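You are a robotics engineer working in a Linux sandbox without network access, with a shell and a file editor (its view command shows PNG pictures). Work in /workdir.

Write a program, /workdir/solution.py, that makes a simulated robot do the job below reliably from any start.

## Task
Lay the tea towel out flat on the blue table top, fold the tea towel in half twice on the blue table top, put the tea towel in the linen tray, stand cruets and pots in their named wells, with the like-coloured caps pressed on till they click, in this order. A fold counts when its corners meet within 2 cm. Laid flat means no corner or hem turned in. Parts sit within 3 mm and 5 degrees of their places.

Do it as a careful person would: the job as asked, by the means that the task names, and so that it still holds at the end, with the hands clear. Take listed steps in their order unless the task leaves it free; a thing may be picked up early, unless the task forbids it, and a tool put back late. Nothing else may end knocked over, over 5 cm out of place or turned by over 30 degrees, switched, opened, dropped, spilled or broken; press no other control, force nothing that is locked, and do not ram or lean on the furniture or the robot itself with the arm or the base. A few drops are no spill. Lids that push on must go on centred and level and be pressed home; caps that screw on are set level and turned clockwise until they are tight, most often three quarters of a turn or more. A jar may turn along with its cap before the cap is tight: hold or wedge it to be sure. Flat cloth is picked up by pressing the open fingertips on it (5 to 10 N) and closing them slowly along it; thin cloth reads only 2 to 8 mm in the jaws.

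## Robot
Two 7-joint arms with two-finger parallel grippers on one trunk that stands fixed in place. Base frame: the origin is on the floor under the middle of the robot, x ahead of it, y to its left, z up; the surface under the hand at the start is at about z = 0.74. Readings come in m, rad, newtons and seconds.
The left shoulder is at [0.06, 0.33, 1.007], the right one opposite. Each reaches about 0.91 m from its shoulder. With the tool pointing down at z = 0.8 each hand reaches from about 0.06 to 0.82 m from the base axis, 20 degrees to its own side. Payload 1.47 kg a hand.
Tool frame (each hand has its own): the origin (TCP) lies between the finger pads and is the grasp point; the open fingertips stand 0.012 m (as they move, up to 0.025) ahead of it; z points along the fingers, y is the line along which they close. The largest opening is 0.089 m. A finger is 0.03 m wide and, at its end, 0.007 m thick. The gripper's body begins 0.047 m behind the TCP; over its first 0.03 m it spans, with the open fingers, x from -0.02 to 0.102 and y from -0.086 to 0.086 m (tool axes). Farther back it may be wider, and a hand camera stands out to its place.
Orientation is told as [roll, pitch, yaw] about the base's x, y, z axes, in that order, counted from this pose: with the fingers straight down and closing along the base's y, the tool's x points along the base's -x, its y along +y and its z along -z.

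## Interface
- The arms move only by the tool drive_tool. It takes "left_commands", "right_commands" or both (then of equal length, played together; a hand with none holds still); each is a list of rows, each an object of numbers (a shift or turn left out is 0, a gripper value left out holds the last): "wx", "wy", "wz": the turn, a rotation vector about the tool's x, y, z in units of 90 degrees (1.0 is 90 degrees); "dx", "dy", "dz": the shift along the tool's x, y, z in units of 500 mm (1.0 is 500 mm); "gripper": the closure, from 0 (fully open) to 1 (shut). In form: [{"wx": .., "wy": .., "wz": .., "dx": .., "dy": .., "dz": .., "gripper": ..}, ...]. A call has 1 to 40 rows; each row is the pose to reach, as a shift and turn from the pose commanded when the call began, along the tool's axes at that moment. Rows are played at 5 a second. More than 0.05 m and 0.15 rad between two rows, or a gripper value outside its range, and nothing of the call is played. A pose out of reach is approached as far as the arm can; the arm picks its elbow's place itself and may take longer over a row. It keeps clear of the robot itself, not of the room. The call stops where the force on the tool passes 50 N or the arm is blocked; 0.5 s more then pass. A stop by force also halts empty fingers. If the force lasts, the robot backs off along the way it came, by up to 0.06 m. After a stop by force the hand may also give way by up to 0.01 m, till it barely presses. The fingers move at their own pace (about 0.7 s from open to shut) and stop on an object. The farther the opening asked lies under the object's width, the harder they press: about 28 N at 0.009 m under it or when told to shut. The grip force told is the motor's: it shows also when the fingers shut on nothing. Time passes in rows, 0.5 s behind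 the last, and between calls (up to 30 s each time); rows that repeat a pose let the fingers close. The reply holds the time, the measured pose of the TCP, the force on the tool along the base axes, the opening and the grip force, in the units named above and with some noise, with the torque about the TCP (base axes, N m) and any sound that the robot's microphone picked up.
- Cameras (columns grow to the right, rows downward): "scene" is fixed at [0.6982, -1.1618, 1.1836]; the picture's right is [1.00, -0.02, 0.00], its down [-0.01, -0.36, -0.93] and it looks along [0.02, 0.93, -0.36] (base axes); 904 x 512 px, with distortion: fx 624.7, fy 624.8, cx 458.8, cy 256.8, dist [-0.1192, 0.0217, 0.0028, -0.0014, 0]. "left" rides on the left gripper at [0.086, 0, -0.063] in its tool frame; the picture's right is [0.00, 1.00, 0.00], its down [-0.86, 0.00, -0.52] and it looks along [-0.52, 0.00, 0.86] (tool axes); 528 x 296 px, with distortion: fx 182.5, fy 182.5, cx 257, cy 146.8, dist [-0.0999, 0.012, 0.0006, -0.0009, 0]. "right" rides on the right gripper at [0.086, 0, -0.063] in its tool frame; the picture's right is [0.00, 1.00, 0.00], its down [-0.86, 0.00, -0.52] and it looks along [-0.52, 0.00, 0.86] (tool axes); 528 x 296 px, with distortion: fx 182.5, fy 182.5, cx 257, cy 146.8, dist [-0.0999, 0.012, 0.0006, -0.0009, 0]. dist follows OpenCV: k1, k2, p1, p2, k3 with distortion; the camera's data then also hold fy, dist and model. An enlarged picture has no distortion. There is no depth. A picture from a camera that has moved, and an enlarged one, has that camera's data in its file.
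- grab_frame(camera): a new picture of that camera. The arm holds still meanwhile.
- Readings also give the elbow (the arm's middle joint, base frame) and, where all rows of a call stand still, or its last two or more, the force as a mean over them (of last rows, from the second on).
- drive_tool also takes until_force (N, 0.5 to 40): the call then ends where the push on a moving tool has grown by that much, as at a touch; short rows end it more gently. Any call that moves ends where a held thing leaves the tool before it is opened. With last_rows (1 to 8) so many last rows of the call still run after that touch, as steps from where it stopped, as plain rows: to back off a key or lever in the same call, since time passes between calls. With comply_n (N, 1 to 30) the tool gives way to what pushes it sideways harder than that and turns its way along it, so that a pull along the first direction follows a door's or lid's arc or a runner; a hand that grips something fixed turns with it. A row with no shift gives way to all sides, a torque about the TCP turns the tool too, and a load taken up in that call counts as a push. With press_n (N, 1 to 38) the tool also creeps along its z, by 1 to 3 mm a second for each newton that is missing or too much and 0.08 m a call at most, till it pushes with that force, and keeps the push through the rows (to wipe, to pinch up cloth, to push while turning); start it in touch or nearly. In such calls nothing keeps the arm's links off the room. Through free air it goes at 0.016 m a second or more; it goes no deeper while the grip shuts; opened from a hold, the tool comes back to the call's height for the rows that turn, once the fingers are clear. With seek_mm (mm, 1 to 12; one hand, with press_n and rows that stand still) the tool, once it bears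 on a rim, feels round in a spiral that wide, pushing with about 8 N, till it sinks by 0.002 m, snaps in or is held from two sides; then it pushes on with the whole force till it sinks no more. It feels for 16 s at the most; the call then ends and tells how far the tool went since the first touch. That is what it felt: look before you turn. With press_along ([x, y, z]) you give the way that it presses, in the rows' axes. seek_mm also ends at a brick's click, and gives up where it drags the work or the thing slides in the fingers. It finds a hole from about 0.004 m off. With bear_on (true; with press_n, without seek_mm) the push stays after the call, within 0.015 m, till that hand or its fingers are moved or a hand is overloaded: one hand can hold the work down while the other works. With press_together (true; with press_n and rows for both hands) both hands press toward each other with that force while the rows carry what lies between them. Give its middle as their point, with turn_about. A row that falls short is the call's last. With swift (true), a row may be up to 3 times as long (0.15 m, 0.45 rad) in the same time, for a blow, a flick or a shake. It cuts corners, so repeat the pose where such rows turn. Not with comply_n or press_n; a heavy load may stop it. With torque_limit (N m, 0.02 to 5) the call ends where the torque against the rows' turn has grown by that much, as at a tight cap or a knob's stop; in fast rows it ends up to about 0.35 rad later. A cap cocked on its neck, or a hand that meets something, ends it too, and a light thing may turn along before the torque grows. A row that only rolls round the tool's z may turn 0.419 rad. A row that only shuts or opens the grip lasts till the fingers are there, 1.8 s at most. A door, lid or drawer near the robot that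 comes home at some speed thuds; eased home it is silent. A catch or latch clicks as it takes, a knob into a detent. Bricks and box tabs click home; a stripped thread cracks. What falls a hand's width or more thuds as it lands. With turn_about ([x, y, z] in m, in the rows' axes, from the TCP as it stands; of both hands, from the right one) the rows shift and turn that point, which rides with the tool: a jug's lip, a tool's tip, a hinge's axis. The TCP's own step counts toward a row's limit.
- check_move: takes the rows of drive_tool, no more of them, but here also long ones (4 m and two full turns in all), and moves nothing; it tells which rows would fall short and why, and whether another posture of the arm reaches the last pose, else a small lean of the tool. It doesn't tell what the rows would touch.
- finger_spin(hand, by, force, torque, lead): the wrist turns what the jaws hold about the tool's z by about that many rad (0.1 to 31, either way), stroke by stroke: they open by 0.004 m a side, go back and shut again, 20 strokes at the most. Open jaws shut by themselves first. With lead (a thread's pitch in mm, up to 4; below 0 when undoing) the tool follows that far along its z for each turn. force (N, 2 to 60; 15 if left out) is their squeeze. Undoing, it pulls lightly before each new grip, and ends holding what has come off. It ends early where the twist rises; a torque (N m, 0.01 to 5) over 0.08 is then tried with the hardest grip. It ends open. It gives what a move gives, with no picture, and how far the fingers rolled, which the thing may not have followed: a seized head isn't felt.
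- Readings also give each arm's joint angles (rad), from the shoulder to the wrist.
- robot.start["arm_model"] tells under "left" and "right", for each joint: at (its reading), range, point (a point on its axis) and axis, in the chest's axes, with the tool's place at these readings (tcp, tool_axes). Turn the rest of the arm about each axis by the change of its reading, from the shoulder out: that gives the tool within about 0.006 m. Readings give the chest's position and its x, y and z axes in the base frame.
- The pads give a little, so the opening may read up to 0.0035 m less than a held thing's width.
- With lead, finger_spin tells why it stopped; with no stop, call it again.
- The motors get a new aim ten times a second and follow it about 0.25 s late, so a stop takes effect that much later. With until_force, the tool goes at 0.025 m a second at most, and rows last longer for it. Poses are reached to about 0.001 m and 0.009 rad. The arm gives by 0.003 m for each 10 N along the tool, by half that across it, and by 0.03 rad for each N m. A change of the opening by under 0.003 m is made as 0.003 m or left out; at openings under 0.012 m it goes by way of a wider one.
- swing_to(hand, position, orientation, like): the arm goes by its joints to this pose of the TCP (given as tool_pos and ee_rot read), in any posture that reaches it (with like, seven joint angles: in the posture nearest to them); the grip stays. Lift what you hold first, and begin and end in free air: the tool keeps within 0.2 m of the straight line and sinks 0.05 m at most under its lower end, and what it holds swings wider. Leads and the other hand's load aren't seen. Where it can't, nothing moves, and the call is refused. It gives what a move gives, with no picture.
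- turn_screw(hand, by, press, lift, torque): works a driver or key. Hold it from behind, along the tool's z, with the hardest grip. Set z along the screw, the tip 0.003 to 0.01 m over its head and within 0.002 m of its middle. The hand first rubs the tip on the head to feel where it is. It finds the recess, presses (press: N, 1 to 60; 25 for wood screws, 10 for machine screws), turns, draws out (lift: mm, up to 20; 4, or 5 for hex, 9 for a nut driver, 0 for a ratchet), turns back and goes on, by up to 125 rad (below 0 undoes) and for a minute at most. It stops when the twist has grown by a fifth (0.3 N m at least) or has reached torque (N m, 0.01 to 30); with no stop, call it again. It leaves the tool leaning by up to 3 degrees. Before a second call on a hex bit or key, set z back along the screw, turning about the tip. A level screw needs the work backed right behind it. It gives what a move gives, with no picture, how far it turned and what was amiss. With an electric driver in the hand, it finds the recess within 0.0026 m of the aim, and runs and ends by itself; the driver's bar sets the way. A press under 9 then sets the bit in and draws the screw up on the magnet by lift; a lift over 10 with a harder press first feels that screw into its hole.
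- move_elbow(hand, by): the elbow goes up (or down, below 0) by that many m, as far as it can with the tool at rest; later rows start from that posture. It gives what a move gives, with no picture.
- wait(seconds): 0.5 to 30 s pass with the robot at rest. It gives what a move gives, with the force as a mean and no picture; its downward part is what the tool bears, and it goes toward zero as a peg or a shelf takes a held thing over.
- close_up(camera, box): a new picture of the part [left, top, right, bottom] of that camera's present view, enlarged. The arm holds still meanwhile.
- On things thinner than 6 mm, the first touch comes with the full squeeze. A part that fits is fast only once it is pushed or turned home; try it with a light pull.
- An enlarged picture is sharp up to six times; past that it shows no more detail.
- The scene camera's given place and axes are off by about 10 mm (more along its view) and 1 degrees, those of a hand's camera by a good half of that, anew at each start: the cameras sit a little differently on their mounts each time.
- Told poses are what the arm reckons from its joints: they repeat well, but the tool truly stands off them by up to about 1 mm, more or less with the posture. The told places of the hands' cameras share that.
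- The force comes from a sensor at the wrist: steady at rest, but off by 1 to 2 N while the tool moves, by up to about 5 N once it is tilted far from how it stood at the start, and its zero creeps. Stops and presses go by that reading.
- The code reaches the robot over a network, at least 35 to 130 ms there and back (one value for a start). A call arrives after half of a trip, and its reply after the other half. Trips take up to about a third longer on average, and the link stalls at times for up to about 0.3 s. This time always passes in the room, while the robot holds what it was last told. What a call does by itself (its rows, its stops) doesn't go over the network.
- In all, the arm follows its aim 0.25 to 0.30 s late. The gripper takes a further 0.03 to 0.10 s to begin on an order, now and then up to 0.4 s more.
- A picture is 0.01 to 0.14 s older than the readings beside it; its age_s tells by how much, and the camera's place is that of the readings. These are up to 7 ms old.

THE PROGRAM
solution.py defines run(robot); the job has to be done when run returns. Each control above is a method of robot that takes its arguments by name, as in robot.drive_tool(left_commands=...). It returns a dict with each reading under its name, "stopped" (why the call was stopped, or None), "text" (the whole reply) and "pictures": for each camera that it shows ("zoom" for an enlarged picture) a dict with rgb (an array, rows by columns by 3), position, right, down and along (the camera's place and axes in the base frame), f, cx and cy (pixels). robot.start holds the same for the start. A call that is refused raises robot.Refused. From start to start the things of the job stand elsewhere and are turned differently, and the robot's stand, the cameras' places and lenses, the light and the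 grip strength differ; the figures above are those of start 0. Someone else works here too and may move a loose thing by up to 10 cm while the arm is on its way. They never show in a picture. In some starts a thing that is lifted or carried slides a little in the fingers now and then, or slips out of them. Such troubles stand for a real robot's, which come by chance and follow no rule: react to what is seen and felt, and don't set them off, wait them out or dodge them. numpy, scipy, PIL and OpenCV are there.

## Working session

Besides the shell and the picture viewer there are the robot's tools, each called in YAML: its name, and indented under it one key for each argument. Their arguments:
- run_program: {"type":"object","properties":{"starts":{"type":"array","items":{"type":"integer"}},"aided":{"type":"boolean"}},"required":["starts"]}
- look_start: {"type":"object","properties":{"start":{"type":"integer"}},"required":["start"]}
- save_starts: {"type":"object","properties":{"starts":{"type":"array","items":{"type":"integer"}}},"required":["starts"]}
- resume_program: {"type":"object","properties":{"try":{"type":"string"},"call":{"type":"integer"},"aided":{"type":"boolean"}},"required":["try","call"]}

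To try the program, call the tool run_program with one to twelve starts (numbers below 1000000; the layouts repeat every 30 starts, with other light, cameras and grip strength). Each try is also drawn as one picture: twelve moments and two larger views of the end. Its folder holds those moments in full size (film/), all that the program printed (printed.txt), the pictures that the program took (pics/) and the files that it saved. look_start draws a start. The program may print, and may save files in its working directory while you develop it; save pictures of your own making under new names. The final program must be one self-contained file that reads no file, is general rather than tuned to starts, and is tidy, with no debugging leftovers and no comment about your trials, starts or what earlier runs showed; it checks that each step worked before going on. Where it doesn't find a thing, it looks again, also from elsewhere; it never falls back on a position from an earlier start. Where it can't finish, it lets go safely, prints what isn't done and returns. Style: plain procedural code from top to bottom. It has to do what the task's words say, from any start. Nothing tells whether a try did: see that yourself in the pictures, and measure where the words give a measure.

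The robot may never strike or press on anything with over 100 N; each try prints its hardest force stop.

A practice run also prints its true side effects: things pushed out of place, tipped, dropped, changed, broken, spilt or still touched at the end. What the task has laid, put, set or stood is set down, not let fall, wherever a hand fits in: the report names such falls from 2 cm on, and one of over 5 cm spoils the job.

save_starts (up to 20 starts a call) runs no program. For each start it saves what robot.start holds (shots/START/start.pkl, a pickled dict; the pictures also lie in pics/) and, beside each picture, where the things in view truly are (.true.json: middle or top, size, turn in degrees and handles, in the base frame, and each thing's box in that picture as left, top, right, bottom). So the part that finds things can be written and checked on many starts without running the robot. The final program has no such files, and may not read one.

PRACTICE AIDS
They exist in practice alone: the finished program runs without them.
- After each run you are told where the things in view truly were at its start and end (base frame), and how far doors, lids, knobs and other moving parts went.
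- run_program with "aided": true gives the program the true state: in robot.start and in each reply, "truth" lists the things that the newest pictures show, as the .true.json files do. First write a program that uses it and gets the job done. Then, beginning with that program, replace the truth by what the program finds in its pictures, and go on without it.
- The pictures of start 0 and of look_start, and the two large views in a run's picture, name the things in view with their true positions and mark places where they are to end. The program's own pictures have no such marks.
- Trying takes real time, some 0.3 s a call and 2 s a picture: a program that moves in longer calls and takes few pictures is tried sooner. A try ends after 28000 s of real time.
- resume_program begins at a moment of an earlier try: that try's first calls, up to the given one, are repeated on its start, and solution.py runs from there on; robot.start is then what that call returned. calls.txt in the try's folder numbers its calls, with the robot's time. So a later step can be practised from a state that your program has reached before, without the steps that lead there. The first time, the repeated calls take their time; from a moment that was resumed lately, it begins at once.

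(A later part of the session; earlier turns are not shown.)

```bash
cd /workdir && cat src/40_cloth.py
```

```text
# ---------------------------------------------------------------- the towel: seeing it

TOWEL_LENGTH, TOWEL_WIDTH = 0.477, 0.317
CLOTH_CELL = 0.0015


def bay(along, across, height=0.0):
    """A point of the place kept for the towel, counted from the middle of its near hem."""
    return spot(state["bay"], along, across, height)


def in_bay(points):
    return local(points, state["bay"])


def towel_outline(picture, centre, radius):
    """The outline of the red and cream cloth on the table, as points in their order round it."""
    colours, seen, grid = flatten(picture, tints(picture), centre, radius, CLOTH_CELL, 0.002)
    red, blue, light = np.moveaxis(colours, -1, 0)
    cloth = seen & (red - blue > 0.25) & (red > 0.1) & (blue < -0.1) & (blue > -0.36 - 0.1 * np.maximum(red - 0.5, 0))
    cloth &= (light > -0.75) | (red > 0.3)
    cloth &= on_table(grid, 0.002) & (clear_of(grid, state["stand"], STAND_SIZE) > 0.004)
    checks = cloth & (red > 0.65)
    labels, count = ndimage.label(tidy(cloth, 2))
    shares = ndimage.sum(checks, labels, range(1, count + 1))
    if count == 0 or shares.max() < 100:
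        raise Trouble("the towel is not in view")
    mask = (labels == 1 + np.argmax(shares)).astype(np.uint8)
    contour = max(cv2.findContours(mask, cv2.RETR_EXTERNAL, cv2.CHAIN_APPROX_NONE)[0], key=len)[:, 0]
    show(picture, centre, radius, contour)  #dev
    return grid[contour[:, 1], contour[:, 0]]


def see_towel(hand, centre, radius, height, azimuth=None):
    fly({hand: view_pose(hand, centre, height, azimuth)})
    return towel_outline(enlargement(hand, ring(centre, radius)), centre, radius + 0.1)


def corner_toward(outline, azimuth):
    """The outline's farthest point in a direction, the way it points, and its flaw, which is under 1 for a flat, square corner."""
    index = int(np.argmax(outline @ heading(azimuth)))
    tip, sides = outline[index], []
    for way in (1, -1):
        walk = np.roll(outline, -index, axis=0)[::way]
        reach = np.linalg.norm(walk - tip, axis=1)
        sides.append(walk[np.argmax(reach > min(0.012, reach.max() / 4)):np.argmax(reach >= min(0.06, reach.max())) + 1])
    ways = np.array([unit(side[-1] - side[0]) for side in sides])
    normals = ways[:, ::-1] * [-1, 1]
    offsets = [side @ normal for side, normal in zip(sides, normals)]
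    apex = np.linalg.lstsq(normals, [offset.mean() for offset in offsets], rcond=None)[0]
    flaw = max(abs(ways[0] @ ways[1] + 0.02) / 0.13, max(map(np.ptp, offsets)) / 0.0045,
               np.linalg.norm(outline - apex, axis=1).min() / 0.0065)
    print("CORNER", tip, round(bearing(-ways.sum(axis=0))), round(math.degrees(math.acos(np.clip(ways[0] @ ways[1], -1, 1)))), round(1000 * max(map(np.ptp, offsets)), 1), round(1000 * np.linalg.norm(outline - apex, axis=1).min(), 1), round(flaw, 2))  #dev
    return tip, bearing(-ways.sum(axis=0)), flaw


def quad_of(outline):
    """Near left, near right, far right and far left corner of the straight sides that best fit an outline."""
    yaw = state["bay"][1] + wrap(cv2.minAreaRect(outline.astype(np.float32))[2] - state["bay"][1], 90)
    rough = [outline[np.argmax(outline @ heading(yaw + angle))] for angle in (135, -135, -45, 45)]
    lines = []
    for a, b in zip(rough, np.roll(rough, -1, axis=0)):
        along, off = local(outline, (a, bearing(b - a))).T
        side = outline[(np.abs(along / (distance(a, b) + 1e-6) - 0.5) < 0.45) & (np.abs(off) < 0.04)]
        if len(side) < 20:
            raise Trouble("the towel does not lie square")
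        lines.append(cv2.fitLine(side.astype(np.float32), cv2.DIST_L1, 0, 1e-4, 1e-3).ravel())
    return np.array([one[2:] + one[:2] * np.linalg.lstsq(np.stack([one[:2], -two[:2]], axis=1), two[2:] - one[2:], rcond=None)[0][0]
                     for one, two in zip(np.roll(lines, 1, axis=0), lines)])


def place_of(quad):
    """The middle and heading of a quadrilateral, and its size along and across that heading."""
    along, across = quad[2] + quad[3] - quad[0] - quad[1], quad[0] + quad[3] - quad[1] - quad[2]
    return (quad.mean(axis=0), bearing(along + [across[1], -across[0]])), np.linalg.norm([along, across], axis=1) / 2


def confirm(outline, size, excess, slack, failure):
    """Make sure that no side of an outline is `excess` longer than that of a rectangle, and that it keeps within `slack` of it."""
    place, measured = place_of(quad_of(outline))
    if (measured[0] > measured[1]) != (size[0] > size[1]):
        place, measured = (place[0], place[1] + 90), measured[::-1]
    points = local(outline, place)
    sides = np.array([[np.ptp(points[way * points[:, 1 - axis] > measured[1 - axis] / 2 - 0.05, axis]) for axis in (0, 1)] for way in (1, -1)])
    gaps = np.linalg.norm(outline[:, None] - rectangle(place[0], size, place[1]), axis=-1).min(axis=0)
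    print("FIT", np.round(measured * 1000), np.round(sides.T.ravel() * 1000), np.round(gaps * 1000), np.round(np.percentile(clear_of(outline, place, size), [0, 100]) * 1000)); mismatch()  #dev
    if np.any(sides > np.add(size, excess)) or max(*gaps, *np.abs(clear_of(outline, place, size))) > slack:
        raise Trouble(failure)


def confirm_flat(outline):
    confirm(outline, (TOWEL_LENGTH, TOWEL_WIDTH), 0.025, 0.024, "the towel does not lie flat")
    if np.linalg.norm(outline[:, None] - quad_of(outline), axis=-1).min(axis=0).max() > 0.012:
        raise Trouble("a corner of the towel is turned in")


def measure_front(picture, aside):
    """Correct the place of the table's front edge by a picture from overhead."""
    front = state["table"][0][0]
    colours, seen, grid = flatten(picture, tints(picture), (front, aside), 0.25, CLOTH_CELL)
    strip = np.abs(grid[:, 0, 0] - front) < 0.025
    top = (seen & (np.abs(colours[..., 1] - colours[..., 0]) < 0.2) & (colours[..., 2] > -0.5))[strip]
    depths = top.sum(axis=0)[top[:5].all(axis=0) & seen[strip].all(axis=0)]
    if len(depths) > 20:
        state["table"][0][0] = grid[strip, 0, 0].max() - (np.median(depths) - 0.5) * CLOTH_CELL
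    print("FRONT", len(depths), state["table"][0][0])  #dev


def look_down_on(centre, radius):
    """The towel's outline from overhead, with the left hand out of the picture."""
    for hand in HANDS:
        rest(hand)
    fly({"right": view_pose("right", centre, 1.4 * radius, 80)}, gap=FULL_GAP)
    picture = enlargement("right", ring(centre, radius))
    DEV.setdefault("shots", []).append(dict(picture, truth=DEV["truth"], tag="top", blue=state["blue"], bay=state["bay"], table=state["table"], mount=state["mount"], n=DEV["n"]))  #dev
    print("LOOK", np.round(in_bay(np.array(towel()["own_corners"])) * 1000).astype(int).tolist(), towel()["lies_open"])  #dev
    measure_front(picture, centre[1])
    return towel_outline(picture, centre, radius + 0.1)


# ---------------------------------------------------------------- the towel: handling it

def holds_cloth(hand):
    return 0.0009 < gap_of(hand) < 0.02


def check_holds(*hands):
    for hand in hands:
        if not holds_cloth(hand):
            raise Trouble(f"the {hand} hand has lost the towel")


def squeeze(hands, gap, lift=0.0):
    """Ask for an opening, in rows that stir the hand a little so that they do not wait for the fingers."""
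    play({hand: [(raised(pose_of(hand), lift + 0.0001 * (1 + i % 2)), gap if i or not lift else None) for i in range(4)]
          for hand in hands})


def touch_pose(hand, point, azimuth, height=0.0):
    """The pose with both fingertips equally high over a point of the table or the tray."""
    pose = tip_pose(hand, above(point, floor_at(point) + height), azimuth, level=True)
    return raised(pose, 0.015 * abs(pose[1][2, 0]))


def straight_down(hands):
    """The way down in the axes of these tools, which stand with level fingertips."""
    return unit(-sum(pose_of(hand)[1][2] * [1, 0, 1] for hand in hands)).tolist()


def pinch(grasps, gap, force):
    """Gather the cloth between the fingertips, each hand at its (point, azimuth); gives the hands that missed."""
    if not all(on_table(point, 0.01) for point, _ in grasps.values()):
        raise Trouble("the towel is not on the table")
    fly({hand: touch_pose(hand, *grasp, 0.05) for hand, grasp in grasps.items()}, gap=gap)
    poses = {hand: touch_pose(hand, *grasp, 0.003) for hand, grasp in grasps.items()}
    travel({hand: [pose] for hand, pose in poses.items()}, step=0.025)
    shares = [0] * 3 + list(np.linspace(0, 1, round(gap / 0.005) + 1)[1:]) + [1] * 2
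    for _ in range(3):
        reply = play({hand: [((np.append(position[:2], pose_of(hand)[0][2]) + 0.0001 * (1 + i % 2) * axes[:, 0], axes),
                              gap + share * (0.002 - gap)) for i, share in enumerate(shares)] for hand, (position, axes) in poses.items()},
                     press_n=force, press_along=straight_down(grasps))
        if not reply["stopped"]:
            break
        shares = [share for share in shares if share == 1 or gap + share * (0.002 - gap) < min(map(gap_of, grasps))]
    print("TORQUE", [(state["reading"][hand + "_ft_torque"], np.round((pose_of(hand)[0] - poses[hand][0]) * 1000, 1)) for hand in grasps])  #dev
    squeeze(list(grasps), 0.0, 0.003)
    set_gap(list(grasps), 0.0)
    return [hand for hand in grasps if not holds_cloth(hand)]


def let_go(hands, height=SAFE_HEIGHT):
    set_gap(hands, 0.05)
    rise(hands, height)


def open_ahead(hands, drift, gap):
    """Let go while drifting on, so that the finger on the cloth's side does not push it back."""
    play({hand: [((pose_of(hand)[0] + share * np.append(drift, 0), pose_of(hand)[1]), gap) for share in (0.01, 0.3, 0.6, 0.8, 1)]
          for hand in hands})
    rise(hands, 0.2)


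def corner_grasp(hand, corner, gap):
    """The point and azimuth for taking a corner with the jaws closing along one of its hems."""
    azimuth = wrap(corner[1] - 45 * SIDE[hand])
    point = corner[0] - 0.018 * heading(azimuth) - (0.005 + gap / 2) * heading(azimuth + 90 * SIDE[hand])
    return point, azimuth if abs(azimuth) < 140 else wrap(azimuth + 180)


def within_reach(hand, corner):
    pose = touch_pose(hand, *corner_grasp(hand, corner, 0.05))
    return not too_far(hand, pose, 0.62) and room_for(pose[0] + hand_points(0.05) @ pose[1].T, []) > 0.002


def pinch_corners(corners, gap=0.04):
    """Take hold of a corner with each of these hands; gives the hands that missed."""
    missed = pinch({hand: corner_grasp(hand, corner, gap) for hand, corner in corners.items()}, gap, 5)
    if missed:
        let_go(missed)
    return missed


def take_corner(hand, centre, azimuths, gap, flaw=np.inf):
    """Take the first corner in reach of those that lie farthest in these directions; false if its flaw is too great."""
    for attempt in range(4):
        outline = see_towel(hand, centre, 0.22, 0.34)
        corner = max((corner_toward(outline, azimuth) for azimuth in azimuths), key=lambda corner: within_reach(hand, corner))
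        if corner[2] > flaw:
            return False
        if not pinch_corners({hand: corner}, gap + 0.006 * attempt):
            return True
        centre = corner[0]
    raise Trouble("the towel's corner could not be pinched")


def pull_taut(longest):
    """Move the hands apart till the cloth between them pulls; gives its length, or 0 where a hand has lost it."""
    line = tip_of("left") - tip_of("right")
    slack = longest - np.linalg.norm(line)
    if slack > 0:
        travel({hand: [(pose_of(hand)[0] + SIDE[hand] * unit(line) * slack / 2, pose_of(hand)[1])] for hand in HANDS}, until_force=2.0)
    print("span", np.linalg.norm(tip_of("left") - tip_of("right")), [gap_of(hand) for hand in HANDS])  #dev
    return np.linalg.norm(tip_of("left") - tip_of("right")) * all(map(holds_cloth, HANDS))


def trail(span, stations, azimuths=None, place=None, **options):
    """Lead both hands, `span` apart across the bay, through stations (along, height)."""
    carry({hand: [(spot(place or state["bay"], along, SIDE[hand] * span / 2, height), azimuths[hand] if azimuths else azimuth_of(hand))
                  for along, height in stations] for hand in HANDS}, **options)
    check_holds(*HANDS)


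def along_bay(ahead):
    """How far along the bay its middle line is this far ahead of the robot."""
    return (ahead - state["bay"][0][0]) / heading(state["bay"][1])[0]


def hook(hand):
    """Where the hand holds the towel up for the other one."""
    return np.array([0.52, 0.09 * SIDE[hand], 1.52])


def pointing(toward, tilt):
    """Tool axes with the fingers raised toward an azimuth and the camera underneath."""
    return lean(tilt, toward) @ attitude(toward + 180)


def side_view(hand, point, offset):
    """The pose from which the camera looks level at a point, from `offset` degrees off the arm's own direction."""
    toward = -90 * SIDE[hand]
    axes = pointing(toward + offset / 2, 90 - CAMERA_PITCH)
    return point - 0.28 * np.append(heading(toward + offset), 0) - axes @ CAMERA_IN_TOOL, axes


def hanging_cloth(picture):
    """Where a level view shows the towel's stripes against the walls, and where their dark red crossings."""
    colours = log_colours(picture["rgb"])
    colours -= np.median(colours[90:190, 140:380].reshape(-1, 3), axis=0)
    red, blue = colours[..., 0], colours[..., 1]
    reddish = (red > 0.07) & (blue > -0.07 - 0.1 * red) & (blue < 0.2)
    stripes = tidy(reddish & (red + 0.7 * blue > 0.13), 1)
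    labels, count = ndimage.label(cv2.dilate(stripes.astype(np.uint8), disc(5)))
    stripes &= ndimage.maximum(np.indices(labels.shape)[0], labels, range(count + 1))[labels] > 140
    stripes = ndimage.binary_dilation(stripes, iterations=14, mask=reddish & (red + 0.7 * blue > 0.08))
    return cv2.dilate(cv2.morphologyEx(stripes.astype(np.uint8), cv2.MORPH_CLOSE, disc(12)), disc(2)), stripes & (red > 0.55)


def lowest_point(pictures, plumb):
    """The lowest point near a plumb line that is cloth in all the pictures, or None.

    A pale corner hardly shows against the wall, so it is taken to reach a little lower than its stripes."""
    steps = np.arange(-0.15, 0.151, 0.004)
    points = np.stack(np.meshgrid(plumb[0] + steps, plumb[1] + steps, np.arange(0.9, 1.36, 0.004)), axis=-1).reshape(-1, 3)
    masks = [hanging_cloth(picture) for picture in pictures]
    for picture, (cloth, _) in zip(pictures, masks):
        pixels = np.round(project(picture, points)).astype(int)
        seen = np.all((pixels >= 0) & (pixels < cloth.shape[::-1]), axis=1)
        points = points[seen][cloth[pixels[seen, 1], pixels[seen, 0]] > 0]
    if len(points) < 50:
        return None
    low = np.sort(points[:, 2])[3]
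    tip = np.append(np.median(points[points[:, 2] < low + 0.015, :2], axis=0), low)
    for picture, (_, crossings) in zip(pictures, masks):
        if np.any(np.linalg.norm(np.argwhere(crossings)[:, ::-1] - project(picture, tip), axis=1) < 6):
            return tip
    return tip - [0, 0, 0.016]


def find_lowest_corner(holder):
    """Look at the hanging towel from the side, lower it to a handy height and look again."""
    hand, plumb = OTHER[holder], hook(holder)

    def look(point, offsets):
        pictures = []
        for offset in offsets:
            travel({hand: [side_view(hand, point, offset * SIDE[hand])]})
            pictures.append(snapshot(hand))
        DEV.setdefault("shots", []).extend(dict(p, truth=DEV["truth"], plumb=plumb) for p in pictures)  #dev
        return lowest_point(pictures, plumb)

    corner = look(np.append(plumb[:2], 1.14), (-32, 16))
    corner = np.append(plumb[:2], 1.3) if corner is None else corner
    if corner[2] > 1.05:
        carry({holder: [(plumb - [0, 0, corner[2] - 1.02], azimuth_of(holder))]})
    corner = look(np.array([np.clip(corner[0], 0.47, 0.54), np.clip(corner[1], plumb[1] - 0.03, plumb[1] + 0.03), 1.035]), (18, -7, -33))
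    if corner is None or corner[2] > tip_of(holder)[2] - 0.17:
        raise Trouble("the towel does not hang free")
    true = min(next(t for t in DEV["truth"] if t["name"] == "tea towel")["own_corners"], key=lambda c: c[2])  #dev
    print("LOW", corner - true, "true", np.array(true) - plumb)  #dev
    return corner


def take_lowest_corner(holder, depth):
    """Hang the towel from one hand and take this much of its lowest corner with the other; gives the length between them, or 0."""
    taker = OTHER[holder]
    spin = {hand: 90 * SIDE[hand] for hand in HANDS}
    carry({holder: [(above(tip_of(holder), max(0.2, tip_of(holder)[2] - TABLE_Z)), azimuth_of(holder)), (hook(holder), spin[holder])],
           taker: [(np.array([0.45, 0.28 * SIDE[taker], 1.15]), spin[taker])]})
    check_holds(holder)
    corner = find_lowest_corner(holder)
    axes = pointing(-spin[taker], 85)
    grasp = corner + depth * UP
    travel({taker: [(grasp - 0.11 * axes[:, 2], axes), (grasp, axes)]}, gap=FULL_GAP)
    squeeze([taker], 0.0042)
    set_gap([taker], 0)
    if not holds_cloth(taker):
        set_gap([taker], FULL_GAP)
        travel({taker: [(grasp - 0.11 * axes[:, 2], axes)]})
        return 0.0
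    length = np.linalg.norm(tip_of("left") - tip_of("right"))
    travel({hand: [tip_pose(hand, bay(0.15, SIDE[hand] * (length - 0.01) / 2, 0.45), spin[hand])] for hand in HANDS})
    return pull_taut(0.62)


def hang_from(holder, span):
    """Leave the towel hanging from just one of the hands."""
    loose = OTHER[holder]
    if span:
        carry({holder: [(hook(holder), 90 * SIDE[holder])],
               loose: [(hook(holder) + [0, 0.45 * span * SIDE[loose], -0.7 * span], 90 * SIDE[loose])]})
    set_gap([loose], FULL_GAP)


def take_opposite_corners(holder, keep=False):
    """Take the lowest corner, and pass the towel on by it unless the holder is to keep it, till a diagonal is held."""
    misses = 0
    for _ in range(6):
        span = take_lowest_corner(holder, 0.016 + 0.008 * misses)
        if span > (0.48 if keep else 0.51):
            return span
        misses = 0 if span else misses + 1
        if holds_cloth(OTHER[holder]) and not keep:
            holder = OTHER[holder]
        check_holds(holder)
        hang_from(holder, span)
    raise Trouble("the towel's opposite corners were not found")


def take_free_corners(span):
    """Lay the two corners that hang from a held diagonal on the table, and take these in turn; gives the hands that hold."""
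    trail(span - 0.025, [(0.0, 0.33), (0.2, 0.17), (0.3, 0.11)], step=0.035)
    trail(0.3, [(0.35, 0.04)])
    let_go(HANDS, 0.2)
    outline = see_towel("right", bay(0.15, 0), 0.26, 0.38, 0)
    corners = {hand: corner_toward(outline, state["bay"][1] + 150 * SIDE[hand]) for hand in HANDS}
    corners = {hand: corner for hand, corner in corners.items() if corner[2] < 1.6 and abs(wrap(corner[1] - 170 * SIDE[hand])) < 45}
    if len(corners) == 2 and corners["left"][0][1] - corners["right"][0][1] < 0.17:
        del corners["left" if state["bay"][0][1] > 0 else "right"]
    if list(corners) == ["left"]:
        rest("right")
    missed = pinch_corners(corners) if corners else []
    return [hand for hand in corners if hand not in missed]


def take_short_side(holders):
    """From a diagonal with a cleanly held end, lay the free corners down and take that end's neighbour with the other hand."""
    yaw = state["bay"][1]
    keeper = max(holders, key=lambda hand: -SIDE[hand] * state["bay"][0][1])
    changer, side = OTHER[keeper], SIDE[keeper]
    for attempt in range(3):
        azimuths = {hand: yaw + (45 if hand in holders else 90) * SIDE[hand] for hand in HANDS}
        span = 0.0
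        if len(holders) == 2:
            trail(0.44, [(0.15, 0.45)], azimuths)
            span = pull_taut(0.6)
            if span < 0.48:
                hang_from(keeper, span)
        if span < 0.48:
            span = take_opposite_corners(keeper, keep=True)
        trail(span - 0.025, [(0.38, 0.33), (0.18, 0.17), (0.08, 0.11)], azimuths, step=0.035)
        carry({changer: [(bay(0.12, -0.16 * side, 0.04), azimuths[changer])]})
        let_go([changer], 0.2)
        if take_corner(changer, bay(0.24, 0.08 * side), [yaw + 30 * side], 0.04, 1.8 + 0.5 * attempt):
            return
        holders = [keeper]
    raise Trouble("the towel's next corner does not lie free")


def unpinch(span, along):
    """Land each corner moving inward, so that its flap trails outward, then wipe the pinches out with opening jaws."""
    def pose(hand, outward, height):
        return touch_pose(hand, bay(along, SIDE[hand] * (span / 2 + outward)), state["bay"][1], height)

    landing = ((0.01, 0.016), (-0.004, 0.007), (-0.02, 0.003))
    travel({"left": [pose("left", 0.02, 0.03)] + [pose("left", *station) for station in landing],
            "right": [pose("right", outward, 0.03) for outward in (-0.02, -0.01, 0.004, 0.02)]}, step=0.01)
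    travel({"right": [pose("right", *station) for station in landing]}, step=0.01)
    peek(bay(along, 0), 60)  #dev
    wipe = [(-0.02, None)] * 4 + [(outward, None) for outward in np.linspace(-0.015, 0.003, 4)]
    wipe += [(0.003 + gap / 2, gap) for gap in np.linspace(0.008, 0.044, 8)] + [(0.025, 0.044)]
    play({hand: [(pose(hand, outward, 0.003 + 0.0001 * (i % 2)), gap) for i, (outward, gap) in enumerate(wipe)] for hand in HANDS},
         press_n=3, press_along=straight_down(HANDS))
    peek(bay(along, 0), 60)  #dev
    rise(HANDS, 0.2)


def lay_out():
    """Hang the towel by its short side before the table and draw it over the edge into the bay."""
    azimuths = {hand: state["bay"][1] for hand in HANDS}
    trail(0.21, [(0.1, 0.52)], azimuths)
    span = pull_taut(0.32) - 0.006
    if not 0.19 < span < 0.29:
        raise Trouble("the hands do not hold a short side of the towel")
    edge = along_bay(state["table"][0][0])
    trail(span, [(edge - 0.06, 0.52), (edge - 0.06, 0.36)], azimuths)
    trail(span, [(0.15, 0.2), (0.37, 0.06), (0.425, 0.035)], azimuths, step=0.03)
    unpinch(span, 0.44)


def put_down():
    """Lay whatever the hands hold of the towel in the bay, and clear them away."""
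    holders = [hand for hand in HANDS if holds_cloth(hand)]
    for hand in sorted(HANDS, key=lambda hand: -tip_of(hand)[2]):
        if hand not in holders:
            set_gap([hand], FULL_GAP)
            rest(hand)
    if holders:
        apart = min(0.11, np.linalg.norm(tip_of(holders[0]) - tip_of(holders[-1])) / 2)
        stations = (0.1, 0.56), (min(0.33, along_bay(0.7)), 0.04)
        carry({hand: [(above(tip_of(hand), max(0.3, tip_of(hand)[2] - TABLE_Z)), azimuth_of(hand))]
               + [(bay(along, apart * SIDE[hand], height), azimuth_of(hand)) for along, height in stations]
               for hand in holders})
        let_go(holders)
    for hand in holders:
        rest(hand)


def find_towel():
    """The towel's outline, wherever on the table or in the tray it lies."""
    for hand, centre in (("right", bay(0.2, 0)), ("left", state["tray"][0] - [0, 0.1]), ("right", bay(0.2, -0.25))):
        rest(OTHER[hand])
        try:
            return see_towel(hand, centre, 0.3, 0.45)
        except Trouble:
            continue
    raise Trouble("the towel is not to be seen")


def draw_into_bay(outline):
    """Pinch the towel well inside its outline and clear of the tray's rim, and lay it in the bay."""
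    points = table_points(0.01, 0.03)
    depths = [cv2.pointPolygonTest(outline.astype(np.float32), tuple(point), True) for point in points]
    point = points[np.argmax(np.minimum(depths, np.abs(clear_of(points, state["tray"], TRAY_SIZE)) - 0.04))]
    hand = "left" if point[1] > 0 else "right"
    rest(OTHER[hand])
    pinch({hand: (point, 0)}, 0.05, 8)
    put_down()


def regain_towel():
    """Lay the towel down, and bring it back if it lies far out, over an edge or against something; gives its outline."""
    put_down()
    for _ in range(4):
        outline = find_towel()
        room = min(clear_of(outline, state["tray"], TRAY_SIZE).min(), clear_of(outline, state["stand"], STAND_SIZE).min() - 0.007)
        if on_table(outline, 0.012).all() and room > 0 and outline[:, 0].min() < 0.62:
            break
        draw_into_bay(outline)
    return outline


def spread_towel(hand, outline):
    """Take the towel as it lies and lay it out in the bay."""
    rest(OTHER[hand])
    take_corner(hand, outline.mean(axis=0), [azimuth * SIDE[hand] for azimuth in (120, 150, 180, 90)], 0.05)
    holders = take_free_corners(take_opposite_corners(hand))
    if not holders:
        raise Trouble("no corner of the towel lies free")
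    take_short_side(holders)
    lay_out()
```

```bash
cd /workdir && cat src/20_see.py src/60_run.py src/80_dev.py src/94_probe.py; cat t/pat.py
```

```text
# ---------------------------------------------------------------- seeing

def camera_of(picture, mount=None):
    """The place and axes of a picture's camera, corrected by how it sits on its mount."""
    mount = state["mount"][picture["hand"]] if mount is None else mount
    axes = np.stack([picture["right"], picture["down"], picture["along"]], axis=1)
    return picture["position"] + axes @ mount[:3], axes @ Rotation.from_rotvec(mount[3:]).as_matrix()


def project(picture, points):
    origin, axes = camera_of(picture)
    local = (points - origin) @ axes
    depth = np.maximum(local[..., 2], 1e-3)
    x, y = local[..., 0] / depth, local[..., 1] / depth
    if "dist" in picture:
        k1, k2, p1, p2 = picture["dist"][:4]
        r2 = np.minimum(x * x + y * y, 5.0)
        radial = 1 + k1 * r2 + k2 * r2 * r2
        x, y = (x * radial + 2 * p1 * x * y + p2 * (r2 + 2 * x * x),
                y * radial + p1 * (r2 + 2 * y * y) + 2 * p2 * x * y)
    return np.stack([picture["f"] * x + picture["cx"], picture.get("fy", picture["f"]) * y + picture["cy"]], axis=-1)


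def snapshot(hand):
    return dict(state["robot"].grab_frame(camera=hand)["pictures"][hand], hand=hand, gap=gap_of(hand))


def enlargement(hand, points):
    """A picture of just the part of the hand camera's view that holds these points."""
    position, axes = pose_of(hand)
    pitch = math.radians(CAMERA_PITCH)
    lens = dict(state["lens"][hand], hand=hand, position=position + axes @ CAMERA_IN_TOOL, right=axes[:, 1],
                down=axes @ [-math.cos(pitch), 0, -math.sin(pitch)], along=axes @ [-math.sin(pitch), 0, math.cos(pitch)])
    pixels = project(lens, np.asarray(points))
    size = np.array(lens["rgb"].shape[1::-1])
    low = np.clip(pixels.min(axis=0), 0, size - 40)
    high = np.clip(pixels.max(axis=0), low + 40, size)
    box = [int(value) for value in (*low, *high)]
    return dict(state["robot"].close_up(camera=hand, box=box)["pictures"]["zoom"], hand=hand, gap=gap_of(hand))


def ring(centre, radius, height=0.0):
    return np.array([above(centre[:2] + radius * way, height) for way in CIRCLE])


def view_pose(hand, point, height, azimuth=None):
    """A pose from which the camera sees the point from this height, from as nearly overhead as the arm can."""
    radial = outward(hand, point)
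    azimuth = radial if azimuth is None else azimuth
    for back in sorted(np.arange(-0.2, 0.45, 0.01), key=abs):
        axes = lean(math.degrees(math.atan2(back, height)), radial) @ attitude(azimuth, CAMERA_PITCH - 13)
        pose = (above(np.asarray(point)[:2] - back * heading(radial), height) - axes @ CAMERA_IN_TOOL, axes)
        if not too_far(hand, pose) and not too_near(hand, pose):
            return pose
    raise Trouble("no view of that place is in reach")


def log_colours(rgb):
    """Redness, blueness and lightness, on scales on which the light's colour is a mere offset."""
    logs = np.log(cv2.GaussianBlur(rgb.astype(np.float32), (0, 0), 0.8) + 4)
    return np.stack([logs[..., 0] - logs[..., 1], logs[..., 2] - logs[..., 1], logs.mean(axis=2)], axis=-1)


def table_colour(picture):
    """The colour of the blue top, which is the bluest large thing in a wide view."""
    colours = log_colours(picture["rgb"]).reshape(-1, 3)
    colours = colours[colours[:, 2] > np.median(colours[:, 2]) - 0.3]
    blueness = colours[:, 1] - colours[:, 0]
    return np.median(colours[blueness > np.percentile(blueness, 90) - 0.12], axis=0)


def tints(picture):
    return log_colours(picture["rgb"]) - state["blue"][picture["hand"]]


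def sample(picture, image, points):
    """An image's values at points in space, and which of them are in view and not behind the fingers."""
    pixels = project(picture, points).astype(np.float32)
    seen = np.all((pixels >= 1) & (pixels <= np.array(image.shape[1::-1]) - 2), axis=-1)
    sideways, down = np.moveaxis((pixels - [picture["cx"], picture["cy"]]) / picture["f"], -1, 0)
    seen &= (down < 0.21) | ((down < 0.65) & (np.abs(sideways) < 4 * picture["gap"] - 0.02))
    flat = np.resize(pixels, (pixels[..., 0].size // 1000 + 1, 1000, 2))
    values = cv2.remap(image, flat, None, cv2.INTER_LINEAR).reshape(-1, *image.shape[2:])
    return values[:seen.size].reshape(*seen.shape, *image.shape[2:]), seen


def flatten(picture, image, centre, radius, cell, height=0.0):
    """Resample an image on a level square grid; gives the values, where they are in view, and the grid's points."""
    steps = np.arange(radius, -radius, -cell)
    grid = np.stack(np.meshgrid(centre[0] + steps, centre[1] + steps, [TABLE_Z + height], indexing="ij"), axis=-1)[:, :, 0]
    return (*sample(picture, image, grid), grid[..., :2])


def disc(radius):
    return cv2.getStructuringElement(cv2.MORPH_ELLIPSE, (2 * radius + 1, 2 * radius + 1))


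def tidy(mask, radius):
    """The mask without specks, threads and pinholes."""
    mask = cv2.morphologyEx(mask.astype(np.uint8), cv2.MORPH_CLOSE, disc(1))
    return cv2.morphologyEx(mask, cv2.MORPH_OPEN, disc(radius)) > 0




# ---------------------------------------------------------------- the job

def do_job():
    for hand in ("right", "left"):
        rest(hand)
    survey()
    plan_bay()
    outline = find_towel()
    state["heap"] = outline[::4]
    make_room()
    state["heap"] = []
    DEV["cloth"] = 1; print("STATE", repr({k: state[k] for k in ("mount", "bay", "table", "tray", "stand", "blue", "things")}).replace("\n", ""))  #dev
    put_towel_away(outline)
    DEV["cloth"] = 0; print("STAGE items")  #dev
    state["done"].append("tea towel")
    if DEV["noitems"]: return  #dev
    fill_stand()


def run(robot):
    robot = dev_start(robot)  #dev
    state.update(robot=robot, reading=robot.start, mount={hand: np.zeros(6) for hand in HANDS},
                 things={}, heap=[], wells=None, done=[], taken=None)
    for step in (do_job, put_down):
        try:
            step()
        except Trouble as trouble:
            print(f"Stopped: {trouble}.")
    missing = [name for name in ("tea towel", *SHAPE) if name not in state["done"]]
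    print("Not done: " + ", ".join(missing) + "." if missing else "The job is done.")
    dev_end()  #dev
import time, builtins, pickle
DEV = {"t0": time.time(), "n": 0, "log": None, "k": 0}
np.set_printoptions(precision=3, suppress=True, linewidth=200)
def print(*a):
    if DEV["log"] is None: DEV["log"] = open("log.txt", "w")
    builtins.print(*a, file=DEV["log"], flush=True)
IDS = {(0.54, 0.03, 1.03): 0, (0.44, 0.16, 1.02): 1, (0.46, 0.05, 0.99): 2, (0.38, 0.07, 1.06): 3, (0.46, 0.02, 1.06): 4, (0.45, 0.09, 0.99): 5, (0.46, 0.2, 0.99): 6, (0.45, 0.11, 0.99): 7, (0.36, 0.14, 1.09): 8, (0.5, 0.08, 0.98): 9, (0.51, 0.1, 1.03): 10, (0.38, 0.07, 1.09): 11, (0.39, 0.03, 1.08): 12, (0.44, 0.14, 1.06): 13, (0.44, 0.15, 1.02): 14, (0.46, -0.0, 1.01): 15, (0.39, 0.05, 1.06): 16, (0.39, 0.06, 1.07): 17, (0.46, 0.07, 1.03): 18, (0.39, 0.05, 1.08): 19, (0.49, 0.1, 1.01): 20, (0.44, 0.14, 0.99): 21, (0.58, 0.22, 0.99): 22, (0.44, 0.16, 1.03): 23, (0.39, 0.03, 1.05): 24, (0.39, 0.05, 1.09): 25, (0.49, 0.1, 1.04): 26, (0.46, 0.04, 0.99): 27, (0.45, 0.09, 1.03): 28, (0.46, 0.02, 1.05): 29}
class Spy:
    def __init__(self, robot):
        self.robot = robot; self.start = robot.start; self.Refused = robot.Refused
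        DEV["all"] = {t["name"] + "_top" * ("top" in t): t for t in robot.start.get("truth", [])}; DEV["truth"] = list(DEV["all"].values())
        if "left_tool_pos" in robot.start:
            DEV["id"] = min(IDS.items(), key=lambda kv: np.linalg.norm(np.array(kv[0]) - robot.start["left_tool_pos"]))[1]
    def __getattr__(self, name):
        def go(**kw):
            import inspect
            who = [f.function for f in inspect.stack()[1:7] if f.function not in ("call", "play", "travel", "carry", "go", "run", "<module>")][:2]
            r = getattr(self.robot, name)(**kw); DEV["n"] += 1
            o = "%d %s" % (DEV["n"], "<".join(who))
            if "left_tool_pos" in r:
                o += " t%.0f/%.0f" % (r["t"], time.time() - DEV["t0"])
                for h in HANDS:
                    if h + "_commands" in kw or kw.get("hand") == h:
                        o += " %s%s F%s g%.1f/%.0f" % (h[0].upper(), np.round(np.array(r[h + "_tool_pos"]) * 1000).astype(int).tolist(), np.round(r[h + "_force"]).astype(int).tolist(), r[h + "_finger_gap"] * 1000, r[h + "_grip_force"])
                        if DEV.get("joints") or (h == "left" and r["left_elbow"][1] > 0.36): o += " E%s J%s" % (np.round(np.array(r[h + "_elbow"]) * 1000).astype(int).tolist(), np.round(np.degrees(r[h + "_joint angles"])).astype(int).tolist())
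                if r["stopped"]: o += " STOP " + r["stopped"][:90]
                for l in r["text"].split("\n"):
                    if "out of reach" in l or "heard" in l: o += " !!" + l[:170]
                for t in r.get("truth") or []:
                    if t["name"] == "tea towel" and "bay" in state and DEV.get("cloth"):
                        c = np.array(t["own_corners"]); c = np.c_[in_bay(c), c[:, 2] - TABLE_Z]
                        o += " C%s o%.2f" % (np.round(c * 1000).astype(int).tolist(), t["lies_open"])
                print(o.replace(", ", ","))
            if r.get("truth"):
                DEV["all"].update({t["name"] + "_top" * ("top" in t): t for t in r["truth"]}); DEV["truth"] = list(DEV["all"].values())
            return r
        return go
def peek(at=None, w=200):
    if "scene" not in state["robot"].start["pictures"]: return state["robot"].grab_frame(camera="scene")
    pic = dict(state["robot"].start["pictures"]["scene"], hand="scene"); state["mount"]["scene"] = np.zeros(6)
    u = project(pic, above(bay(0.2, 0) if at is None else at, 0))
    x, y = int(np.clip(u[0] - w, 0, 903 - 2 * w)), int(np.clip(u[1] - w * 0.9, 0, 511 - w * 1.13))
    state["robot"].close_up(camera="scene", box=[x, y, x + 2 * w, int(y + w * 1.13)])
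def show(picture, centre, radius, contour):
    im = flatten(picture, picture["rgb"], centre, radius, CLOTH_CELL, 0.002)[0][..., ::-1].copy()
    im[contour[:, 1], contour[:, 0]] = (0, 255, 0)
    for t in DEV.get("truth", []):
        if t["name"] == "tea towel":
            for i, c in enumerate(t["own_corners"]):
                p = (int((centre[1] + radius - c[1]) / CLOTH_CELL), int((centre[0] + radius - c[0]) / CLOTH_CELL))
                cv2.circle(im, p, 3, (0, 255, 255), 1); cv2.putText(im, str(i), p, 0, 0.5, (0, 255, 255))
    cv2.imwrite("o%03d.png" % DEV["n"], im)
def miss(name, place):
    t = DEV["all"].get(name.replace(" cap", " cruet cap"))
    return None if t is None else np.round((place[:2] - np.array(t["centre"][:2])) * 1000, 1)
def report(tag):
    print("TRUTH", tag, " ".join("%s%s/%s" % (n[:3], np.round(np.array(t["centre"]) * 1000).astype(int).tolist(), t.get("tilt")) for n, t in DEV["all"].items() if "cruet" in n or "pot" in n).replace(", ", ","))
def towel():
    return next(t for t in DEV["truth"] if t["name"] == "tea towel")
def mismatch():
    c = np.array(towel()["own_corners"])[:, :2]
    print("MATCH", [np.round((in_bay(c[i]) - in_bay(c[j])) * 1000).astype(int).tolist() for i, j in ((0, 3), (1, 2))], "max", round(1000 * max(distance(a, b) for a in c for b in c)))
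def dev_start(robot):
    robot = Spy(robot); DEV["shots"] = []; DEV["top"] = 0; DEV["limit"] = 2400; DEV["noitems"] = 0
    return robot
def dev_end():
    report("end"); mismatch()
    pickle.dump(DEV.get("shots"), open("shots.pkl", "wb"))


def run(robot):
    state.update(robot=Spy(robot), reading=robot.start, mount={hand: np.zeros(6) for hand in HANDS}, things={}, heap=[], wells=None, done=[], taken=None)
    DEV["joints"] = 1
    g = globals(); g["check_holds"] = lambda *a: 0; g["peek"] = lambda *a: 0
    real = call; fail = [0]
    def fake(control, **kw):
        if control == "swing_to" and fail[0] > 0:
            fail[0] -= 1; raise Trouble("fake")
        return real(control, **kw)
    g["call"] = fake
    state["table"] = (np.array([.231, -.5]), np.array([.931, .5]))
    for n, tray in ((0, (np.array([.566, .336]), 23.7)), (1, (np.array([.566, .336]), 23.7)), (2, (np.array([.566, .336]), 23.7)), (0, (np.array([.54, .35]), 35)), (0, (np.array([.55, .33]), 15))):
      state["tray"] = tray
      try:
        rest("right"); rest("left")
        swing("left", (np.array([.342, -.023, 1.055]), attitude(-90)), np.radians([-44, 25, 109, 107, -23, 82, -20]))
        offset, length = -0.022, QUARTERED[1] - HEM_HELD
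        tip, azimuth = spot(state["tray"], -0.05 - TRAY_SIZE[0] / 2, -offset, length + 0.07), state["tray"][1] + 90
        fail[0] = n
        swing("left", tip_pose("left", tip, azimuth), tucked_posture(-outward("left", tip), azimuth))
        print("OK")
      except (Trouble, robot.Refused) as e:
        print("TROUBLE", e)
import sys,glob,pickle,numpy as np,re
sys.path.insert(0,'t')
from ld import load
m=load('10','20','30','35','40'); m.print=lambda *a:0; m.mismatch=lambda:0
def off(p,T,place,a0,a1,c0,c1,h):
    al=np.arange(a0,a1-1e-6,0.001); ac=np.arange(c0,c1-1e-6,0.002)
    pts=np.array([[m.spot(place,a,c,h) for c in ac] for a in al])
    r=m.sample(p,T,pts)[0][...,0].mean(1)
    z=(r-r.mean())@np.exp(2j*np.pi*al/0.04)
    return np.angle(z)/2/np.pi*40, abs(z)/len(al)
mode=sys.argv[1]
for run in sys.argv[2:]:
  for d in sorted(glob.glob(f'runs/{run}_start*')):
    L=open(d+'/log.txt').read()
    st=re.search(r"^STATE (.*)",L,re.M)
    if not st or not glob.glob(d+'/shots.pkl'): continue
    m.state.update(eval(st.group(1),{'array':lambda x,dtype=None:np.array(x),'np':np,'float32':np.float32}))
    prev=None; sg=None
    for p in pickle.load(open(d+'/shots.pkl','rb')):
        if p.get('tag')!='top': continue
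        t=next(t for t in p['truth'] if t['name']=='tea towel'); c=np.array(t['own_corners'])
        kind='flat' if t['lies_open']>0.8 else 'half' if t['lies_open']>0.4 else 'quart'
        first=kind!=prev; prev=kind
        if not first: continue
        m.state.update(blue=p['blue'],bay=p['bay'],table=p['table'],mount=p['mount'])
        try: o=m.towel_outline(p,c[:,:2].mean(0),0.43); q=m.quad_of(o)
        except Exception as e: continue
        place,size=m.place_of(q); T=m.tints(p)
        if kind=='flat':
            sg=off(p,T,place,-.04,.04,-.04,.04,0.001)[0], off(p,T,(place[0],place[1]+90),-.04,.04,-.04,.04,0.001)[0]; cf=m.local(c,place)
            if mode=='flat': print(d[5:8],d[14:],'%5.1f %5.1f'%sg,'c0',np.round(cf[0]*1000))
        if kind=='half' and mode=='half':
            out=[]
            for s,k in ((1,3),(-1,2)):
                o1=off(p,T,(q[k],place[1]),-0.1,-0.02,-s*0.04-0.02,-s*0.04+0.02,0.004)[0]
                o2=off(p,T,(q[3-k],place[1]),0.02,0.06,-s*0.04-0.02,-s*0.04+0.02,0.004)[0]
                ks=sorted(np.argsort(-s*cf[:,1])[:2],key=lambda k:cf[k,0]); l=m.local(c,place)
                out.append('crease %5.1f hem %5.1f true(far-near) %3d,%3d z%d,%d'%(m.wrap(o1*1-0,40),o2,*(1000*(l[ks[1]]-l[ks[0]])),1000*(c[ks[0],2]-.74),1000*(c[ks[1],2]-.74)))
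            print(d[5:8],d[14:],'sign %d'%np.sign(sg[0]),' | '.join(out))
        if kind=='quart' and mode=='quart':
            a=off(p,T,(q[2],place[1]),-0.052,-0.012,0.012,0.052,0.007); b=off(p,T,(q[2],place[1]+90),0.012,0.052,0.012,0.052,0.007)
            l=m.local(c,(q[2],place[1]))*1000; k=min(range(4),key=lambda k:np.linalg.norm(np.sign(cf[k])-[-1,1]))
            m3=max(np.linalg.norm(x-y) for x in c for y in c)*1000
            order=sorted(range(4),key=lambda k:(np.sign(cf[k,0]),np.sign(cf[k,1])))
            print(d[5:8],d[14:],'sign %2d %2d'%tuple(np.sign(sg)),'along %5.1f across %5.1f amp %.2f %.2f'%(a[0],b[0],a[1],b[1]),' '.join('(%3d,%3d,%2d)'%(*l[k],1000*(c[k,2]-.74)) for k in order),'3D %d'%m3)
```

```bash
cd /workdir && cat src/35_survey.py; cat t/f2t.py; cat build.py
```

```text
# ---------------------------------------------------------------- getting to know the table

def search(hand, what, find, pictures=()):
    """Look from one place after another till `find` makes the thing out in the pictures."""
    found = find(pictures) if pictures else None
    for ahead, aside, height, azimuth in ((0.6, 0.33, 0.5, 0), (0.5, 0.42, 0.36, 70), (0.5, 0.15, 0.36, -70), (0.72, 0.3, 0.36, 0)):
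        if found is not None:
            return found
        fly({hand: view_pose(hand, (ahead, min(aside * SIDE[hand], 0.24)), height, azimuth)})
        found = find([snapshot(hand)])
    if found is None:
        raise Trouble(f"the {what} is not to be seen")
    return found


def close_view(hand, name):
    shape, place = SHAPE[name], state["things"][name]
    return enlargement(hand, np.vstack([ring(place, shape["radius"] + 0.025, floor_at(place) + height) for height in (0, shape["height"])]))


def measure(picture, name):
    """The exact place of a thing that stands about where it was last seen, or None."""
    floor = floor_at(state["things"][name])
    rough = find_thing([picture], name, state["things"][name], 0.025, floor=floor)
    return None if rough is None else fit_upright(picture, name, rough, floor)


def sightings(hand, names):
    """The direction, in the camera's axes, to the top of each of these things that the hand can see."""
    for name in names:
        picture = close_view(hand, name)
        place = measure(picture, name)
        DEV.setdefault("shots", []).append(dict(picture, tag="cal " + name, truth=DEV.get("truth")))  #dev
        if place is not None:
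            origin, axes = camera_of(picture)
            yield name, picture, unit((above(place, SHAPE[name]["height"]) - origin) @ axes)


def fit_mounts(seen):
    """Work out how the cameras sit on their mounts, so that all sightings agree on where the things stand."""
    names = list(state["things"])
    start = np.concatenate([np.zeros(12)] + [state["things"][name] for name in names])
    leeway = ([0.008] * 3 + [0.015] * 3) * 2 + [0.05] * 2 * len(names)

    def unpack(values):
        return dict(zip(HANDS, values[:12].reshape(2, 6))), dict(zip(names, values[12:].reshape(-1, 2)))

    def misses(values):
        mounts, places = unpack(values)
        found = [(values - start) / leeway]
        for name, picture, direction in seen:
            origin, axes = camera_of(picture, mounts[picture["hand"]])
            found.append((unit((above(places[name], SHAPE[name]["height"]) - origin) @ axes) - direction) / 0.0015)
        return np.concatenate(found)

    values = start
    for loss in ("soft_l1", "cauchy"):
        values = least_squares(misses, values, loss=loss, x_scale=0.01).x
    print("CAL", len(seen), np.round(np.linalg.norm(misses(values)[len(start):].reshape(-1, 3), axis=1) * 1.5).astype(int).tolist(), np.round(values[:12] * 1000))  #dev
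    state["mount"], state["things"] = unpack(values)


def calibrate():
    """Look at the small things from several sides with each hand, and correct the cameras by that."""
    seen = []
    for hand, count, middle in (("right", 6, (0.45, -0.33)), ("left", 3, (0.45, 0.0))):
        names = sorted(SHAPE, key=lambda name: distance(state["things"][name], middle))[:count]
        centre = np.mean([state["things"][name] for name in names[:count - 1]], axis=0)
        for azimuth, height in ((70, 0.28), (-20, 0.42), (-100, 0.28)):
            fly({hand: view_pose(hand, centre, height, azimuth)})
            seen += sightings(hand, names)
        rest(hand)
    fit_mounts(seen)


def locate_tray():
    centre = state["tray"][0]
    fly({"left": view_pose("left", (centre[0] - 0.02, min(centre[1], state["table"][1][1] - 0.27)), 0.45, 0)}, gap=FULL_GAP)
    state["tray"] = search("left", "linen tray", find_tray, [snapshot("left")])


def survey():
    """Find the table, the tray, the stand and the small things."""
    pictures = {hand: [] for hand in HANDS}
    for ahead, height in ((0.62, 0.55), (0.56, 0.32)):
        fly({hand: view_pose(hand, (ahead, aside), height, 0) for hand, aside in (("left", 0.24), ("right", -0.33))})
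        for hand in HANDS:
            pictures[hand].append(snapshot(hand))
    state["lens"] = {hand: pictures[hand][0] for hand in HANDS}
    state["blue"] = {hand: table_colour(pictures[hand][0]) for hand in HANDS}
    state["table"] = find_table(pictures["right"])
    state["tray"] = search("left", "linen tray", find_tray, pictures["left"])
    state["stand"] = search("right", "cruet stand", find_stand, pictures["right"])
    for name in SHAPE:
        state["things"][name] = search("right", name, lambda views: find_thing(views, name), pictures["right"])
    calibrate()
    state["table"] = find_table(pictures["right"])
    state["stand"] = find_stand(pictures["right"]) or state["stand"]
    locate_tray()


import sys,re,glob,numpy as np
for run in sys.argv[1:]:
  for d in sorted(glob.glob(f'runs/{run}_start*')):
    L=open(d+'/log.txt').read().split('\n'); 
    st=re.search(r"^STATE (.*)",'\n'.join(L),re.M)
    S=eval(st.group(1),{'array':lambda x,dtype=None:np.array(x),'np':np,'float32':np.float32}) if st else None
    def C(l): return np.array(eval(re.search(r' C(\[\[.*\]\])',l).group(1)))
    for i,l in enumerate(L):
        if not l.startswith('AIM'): continue
        pre=next(C(x) for x in L[i::-1] if 'swing<scoop' in x)
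        gr=next(x for x in L[i::-1] if 'set_gap<scoop' in x); g=C(gr)
        land=next(x for x in L[i:] if 'lead<fold' in x); 
        try: aft=next(C(x) for x in L[i:] if re.search('rise<(fold_by|open_ahead)',x))
        except StopIteration: continue
        end=next((C(x) for x in L[i:] if 'open_ahead<put_in_tray' in x),None)
        near=[k for k in np.argsort(pre[:,0])[:2]]; far=[k for k in range(4) if k not in near]
        far.sort(key=lambda k:pre[k,2]); # bottom first
        pair={0:3,3:0,1:2,2:1}
        # the near corner of the bottom layer: neighbour along the short side
        nb={0:1,1:0,2:3,3:2}
        outer=nb[far[0]]; inner=nb[far[1]]
        b=aft[far].mean(0)*[1,1,0]; la=C(land)
        I=lambda x:'%4d%4d%3d'%tuple(np.round(x))
        m3=lambda c:max(np.linalg.norm(a-b) for a in c for b in c)
        print(d[5:8],d[14:],'fr%.2f'%S['table'][0][0],'F%s'%re.findall(r'g[\d.]+/(\d+)',gr)[-1],'| pre o-i',I(pre[outer]-pre[inner]),'| gz %d %d'%(g[outer,2],g[inner,2]),'| land o',I(la[outer]-b),'i',I(la[inner]-b),'| aft o',I(aft[outer]-b),'i',I(aft[inner]-b),'b',I(aft[far[1]]-aft[far[0]]),'| 3D %d'%m3(aft), 'end %d'%m3(end) if end is not None else '')
import sys,re
# usage: build.py [final] parts...
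a=sys.argv[1:]; final=a[0]=='final'
if final: a=a[1:]
import glob
t=''.join(open(glob.glob(f'/workdir/src/{p}*.py')[0]).read() for p in a)
if final: t=''.join(l for l in t.splitlines(True) if not l.rstrip().endswith('#dev'))
compile(t,'solution.py','exec'); open('/workdir/solution.py','w').write(t); print(len(t.splitlines()),'lines')
```

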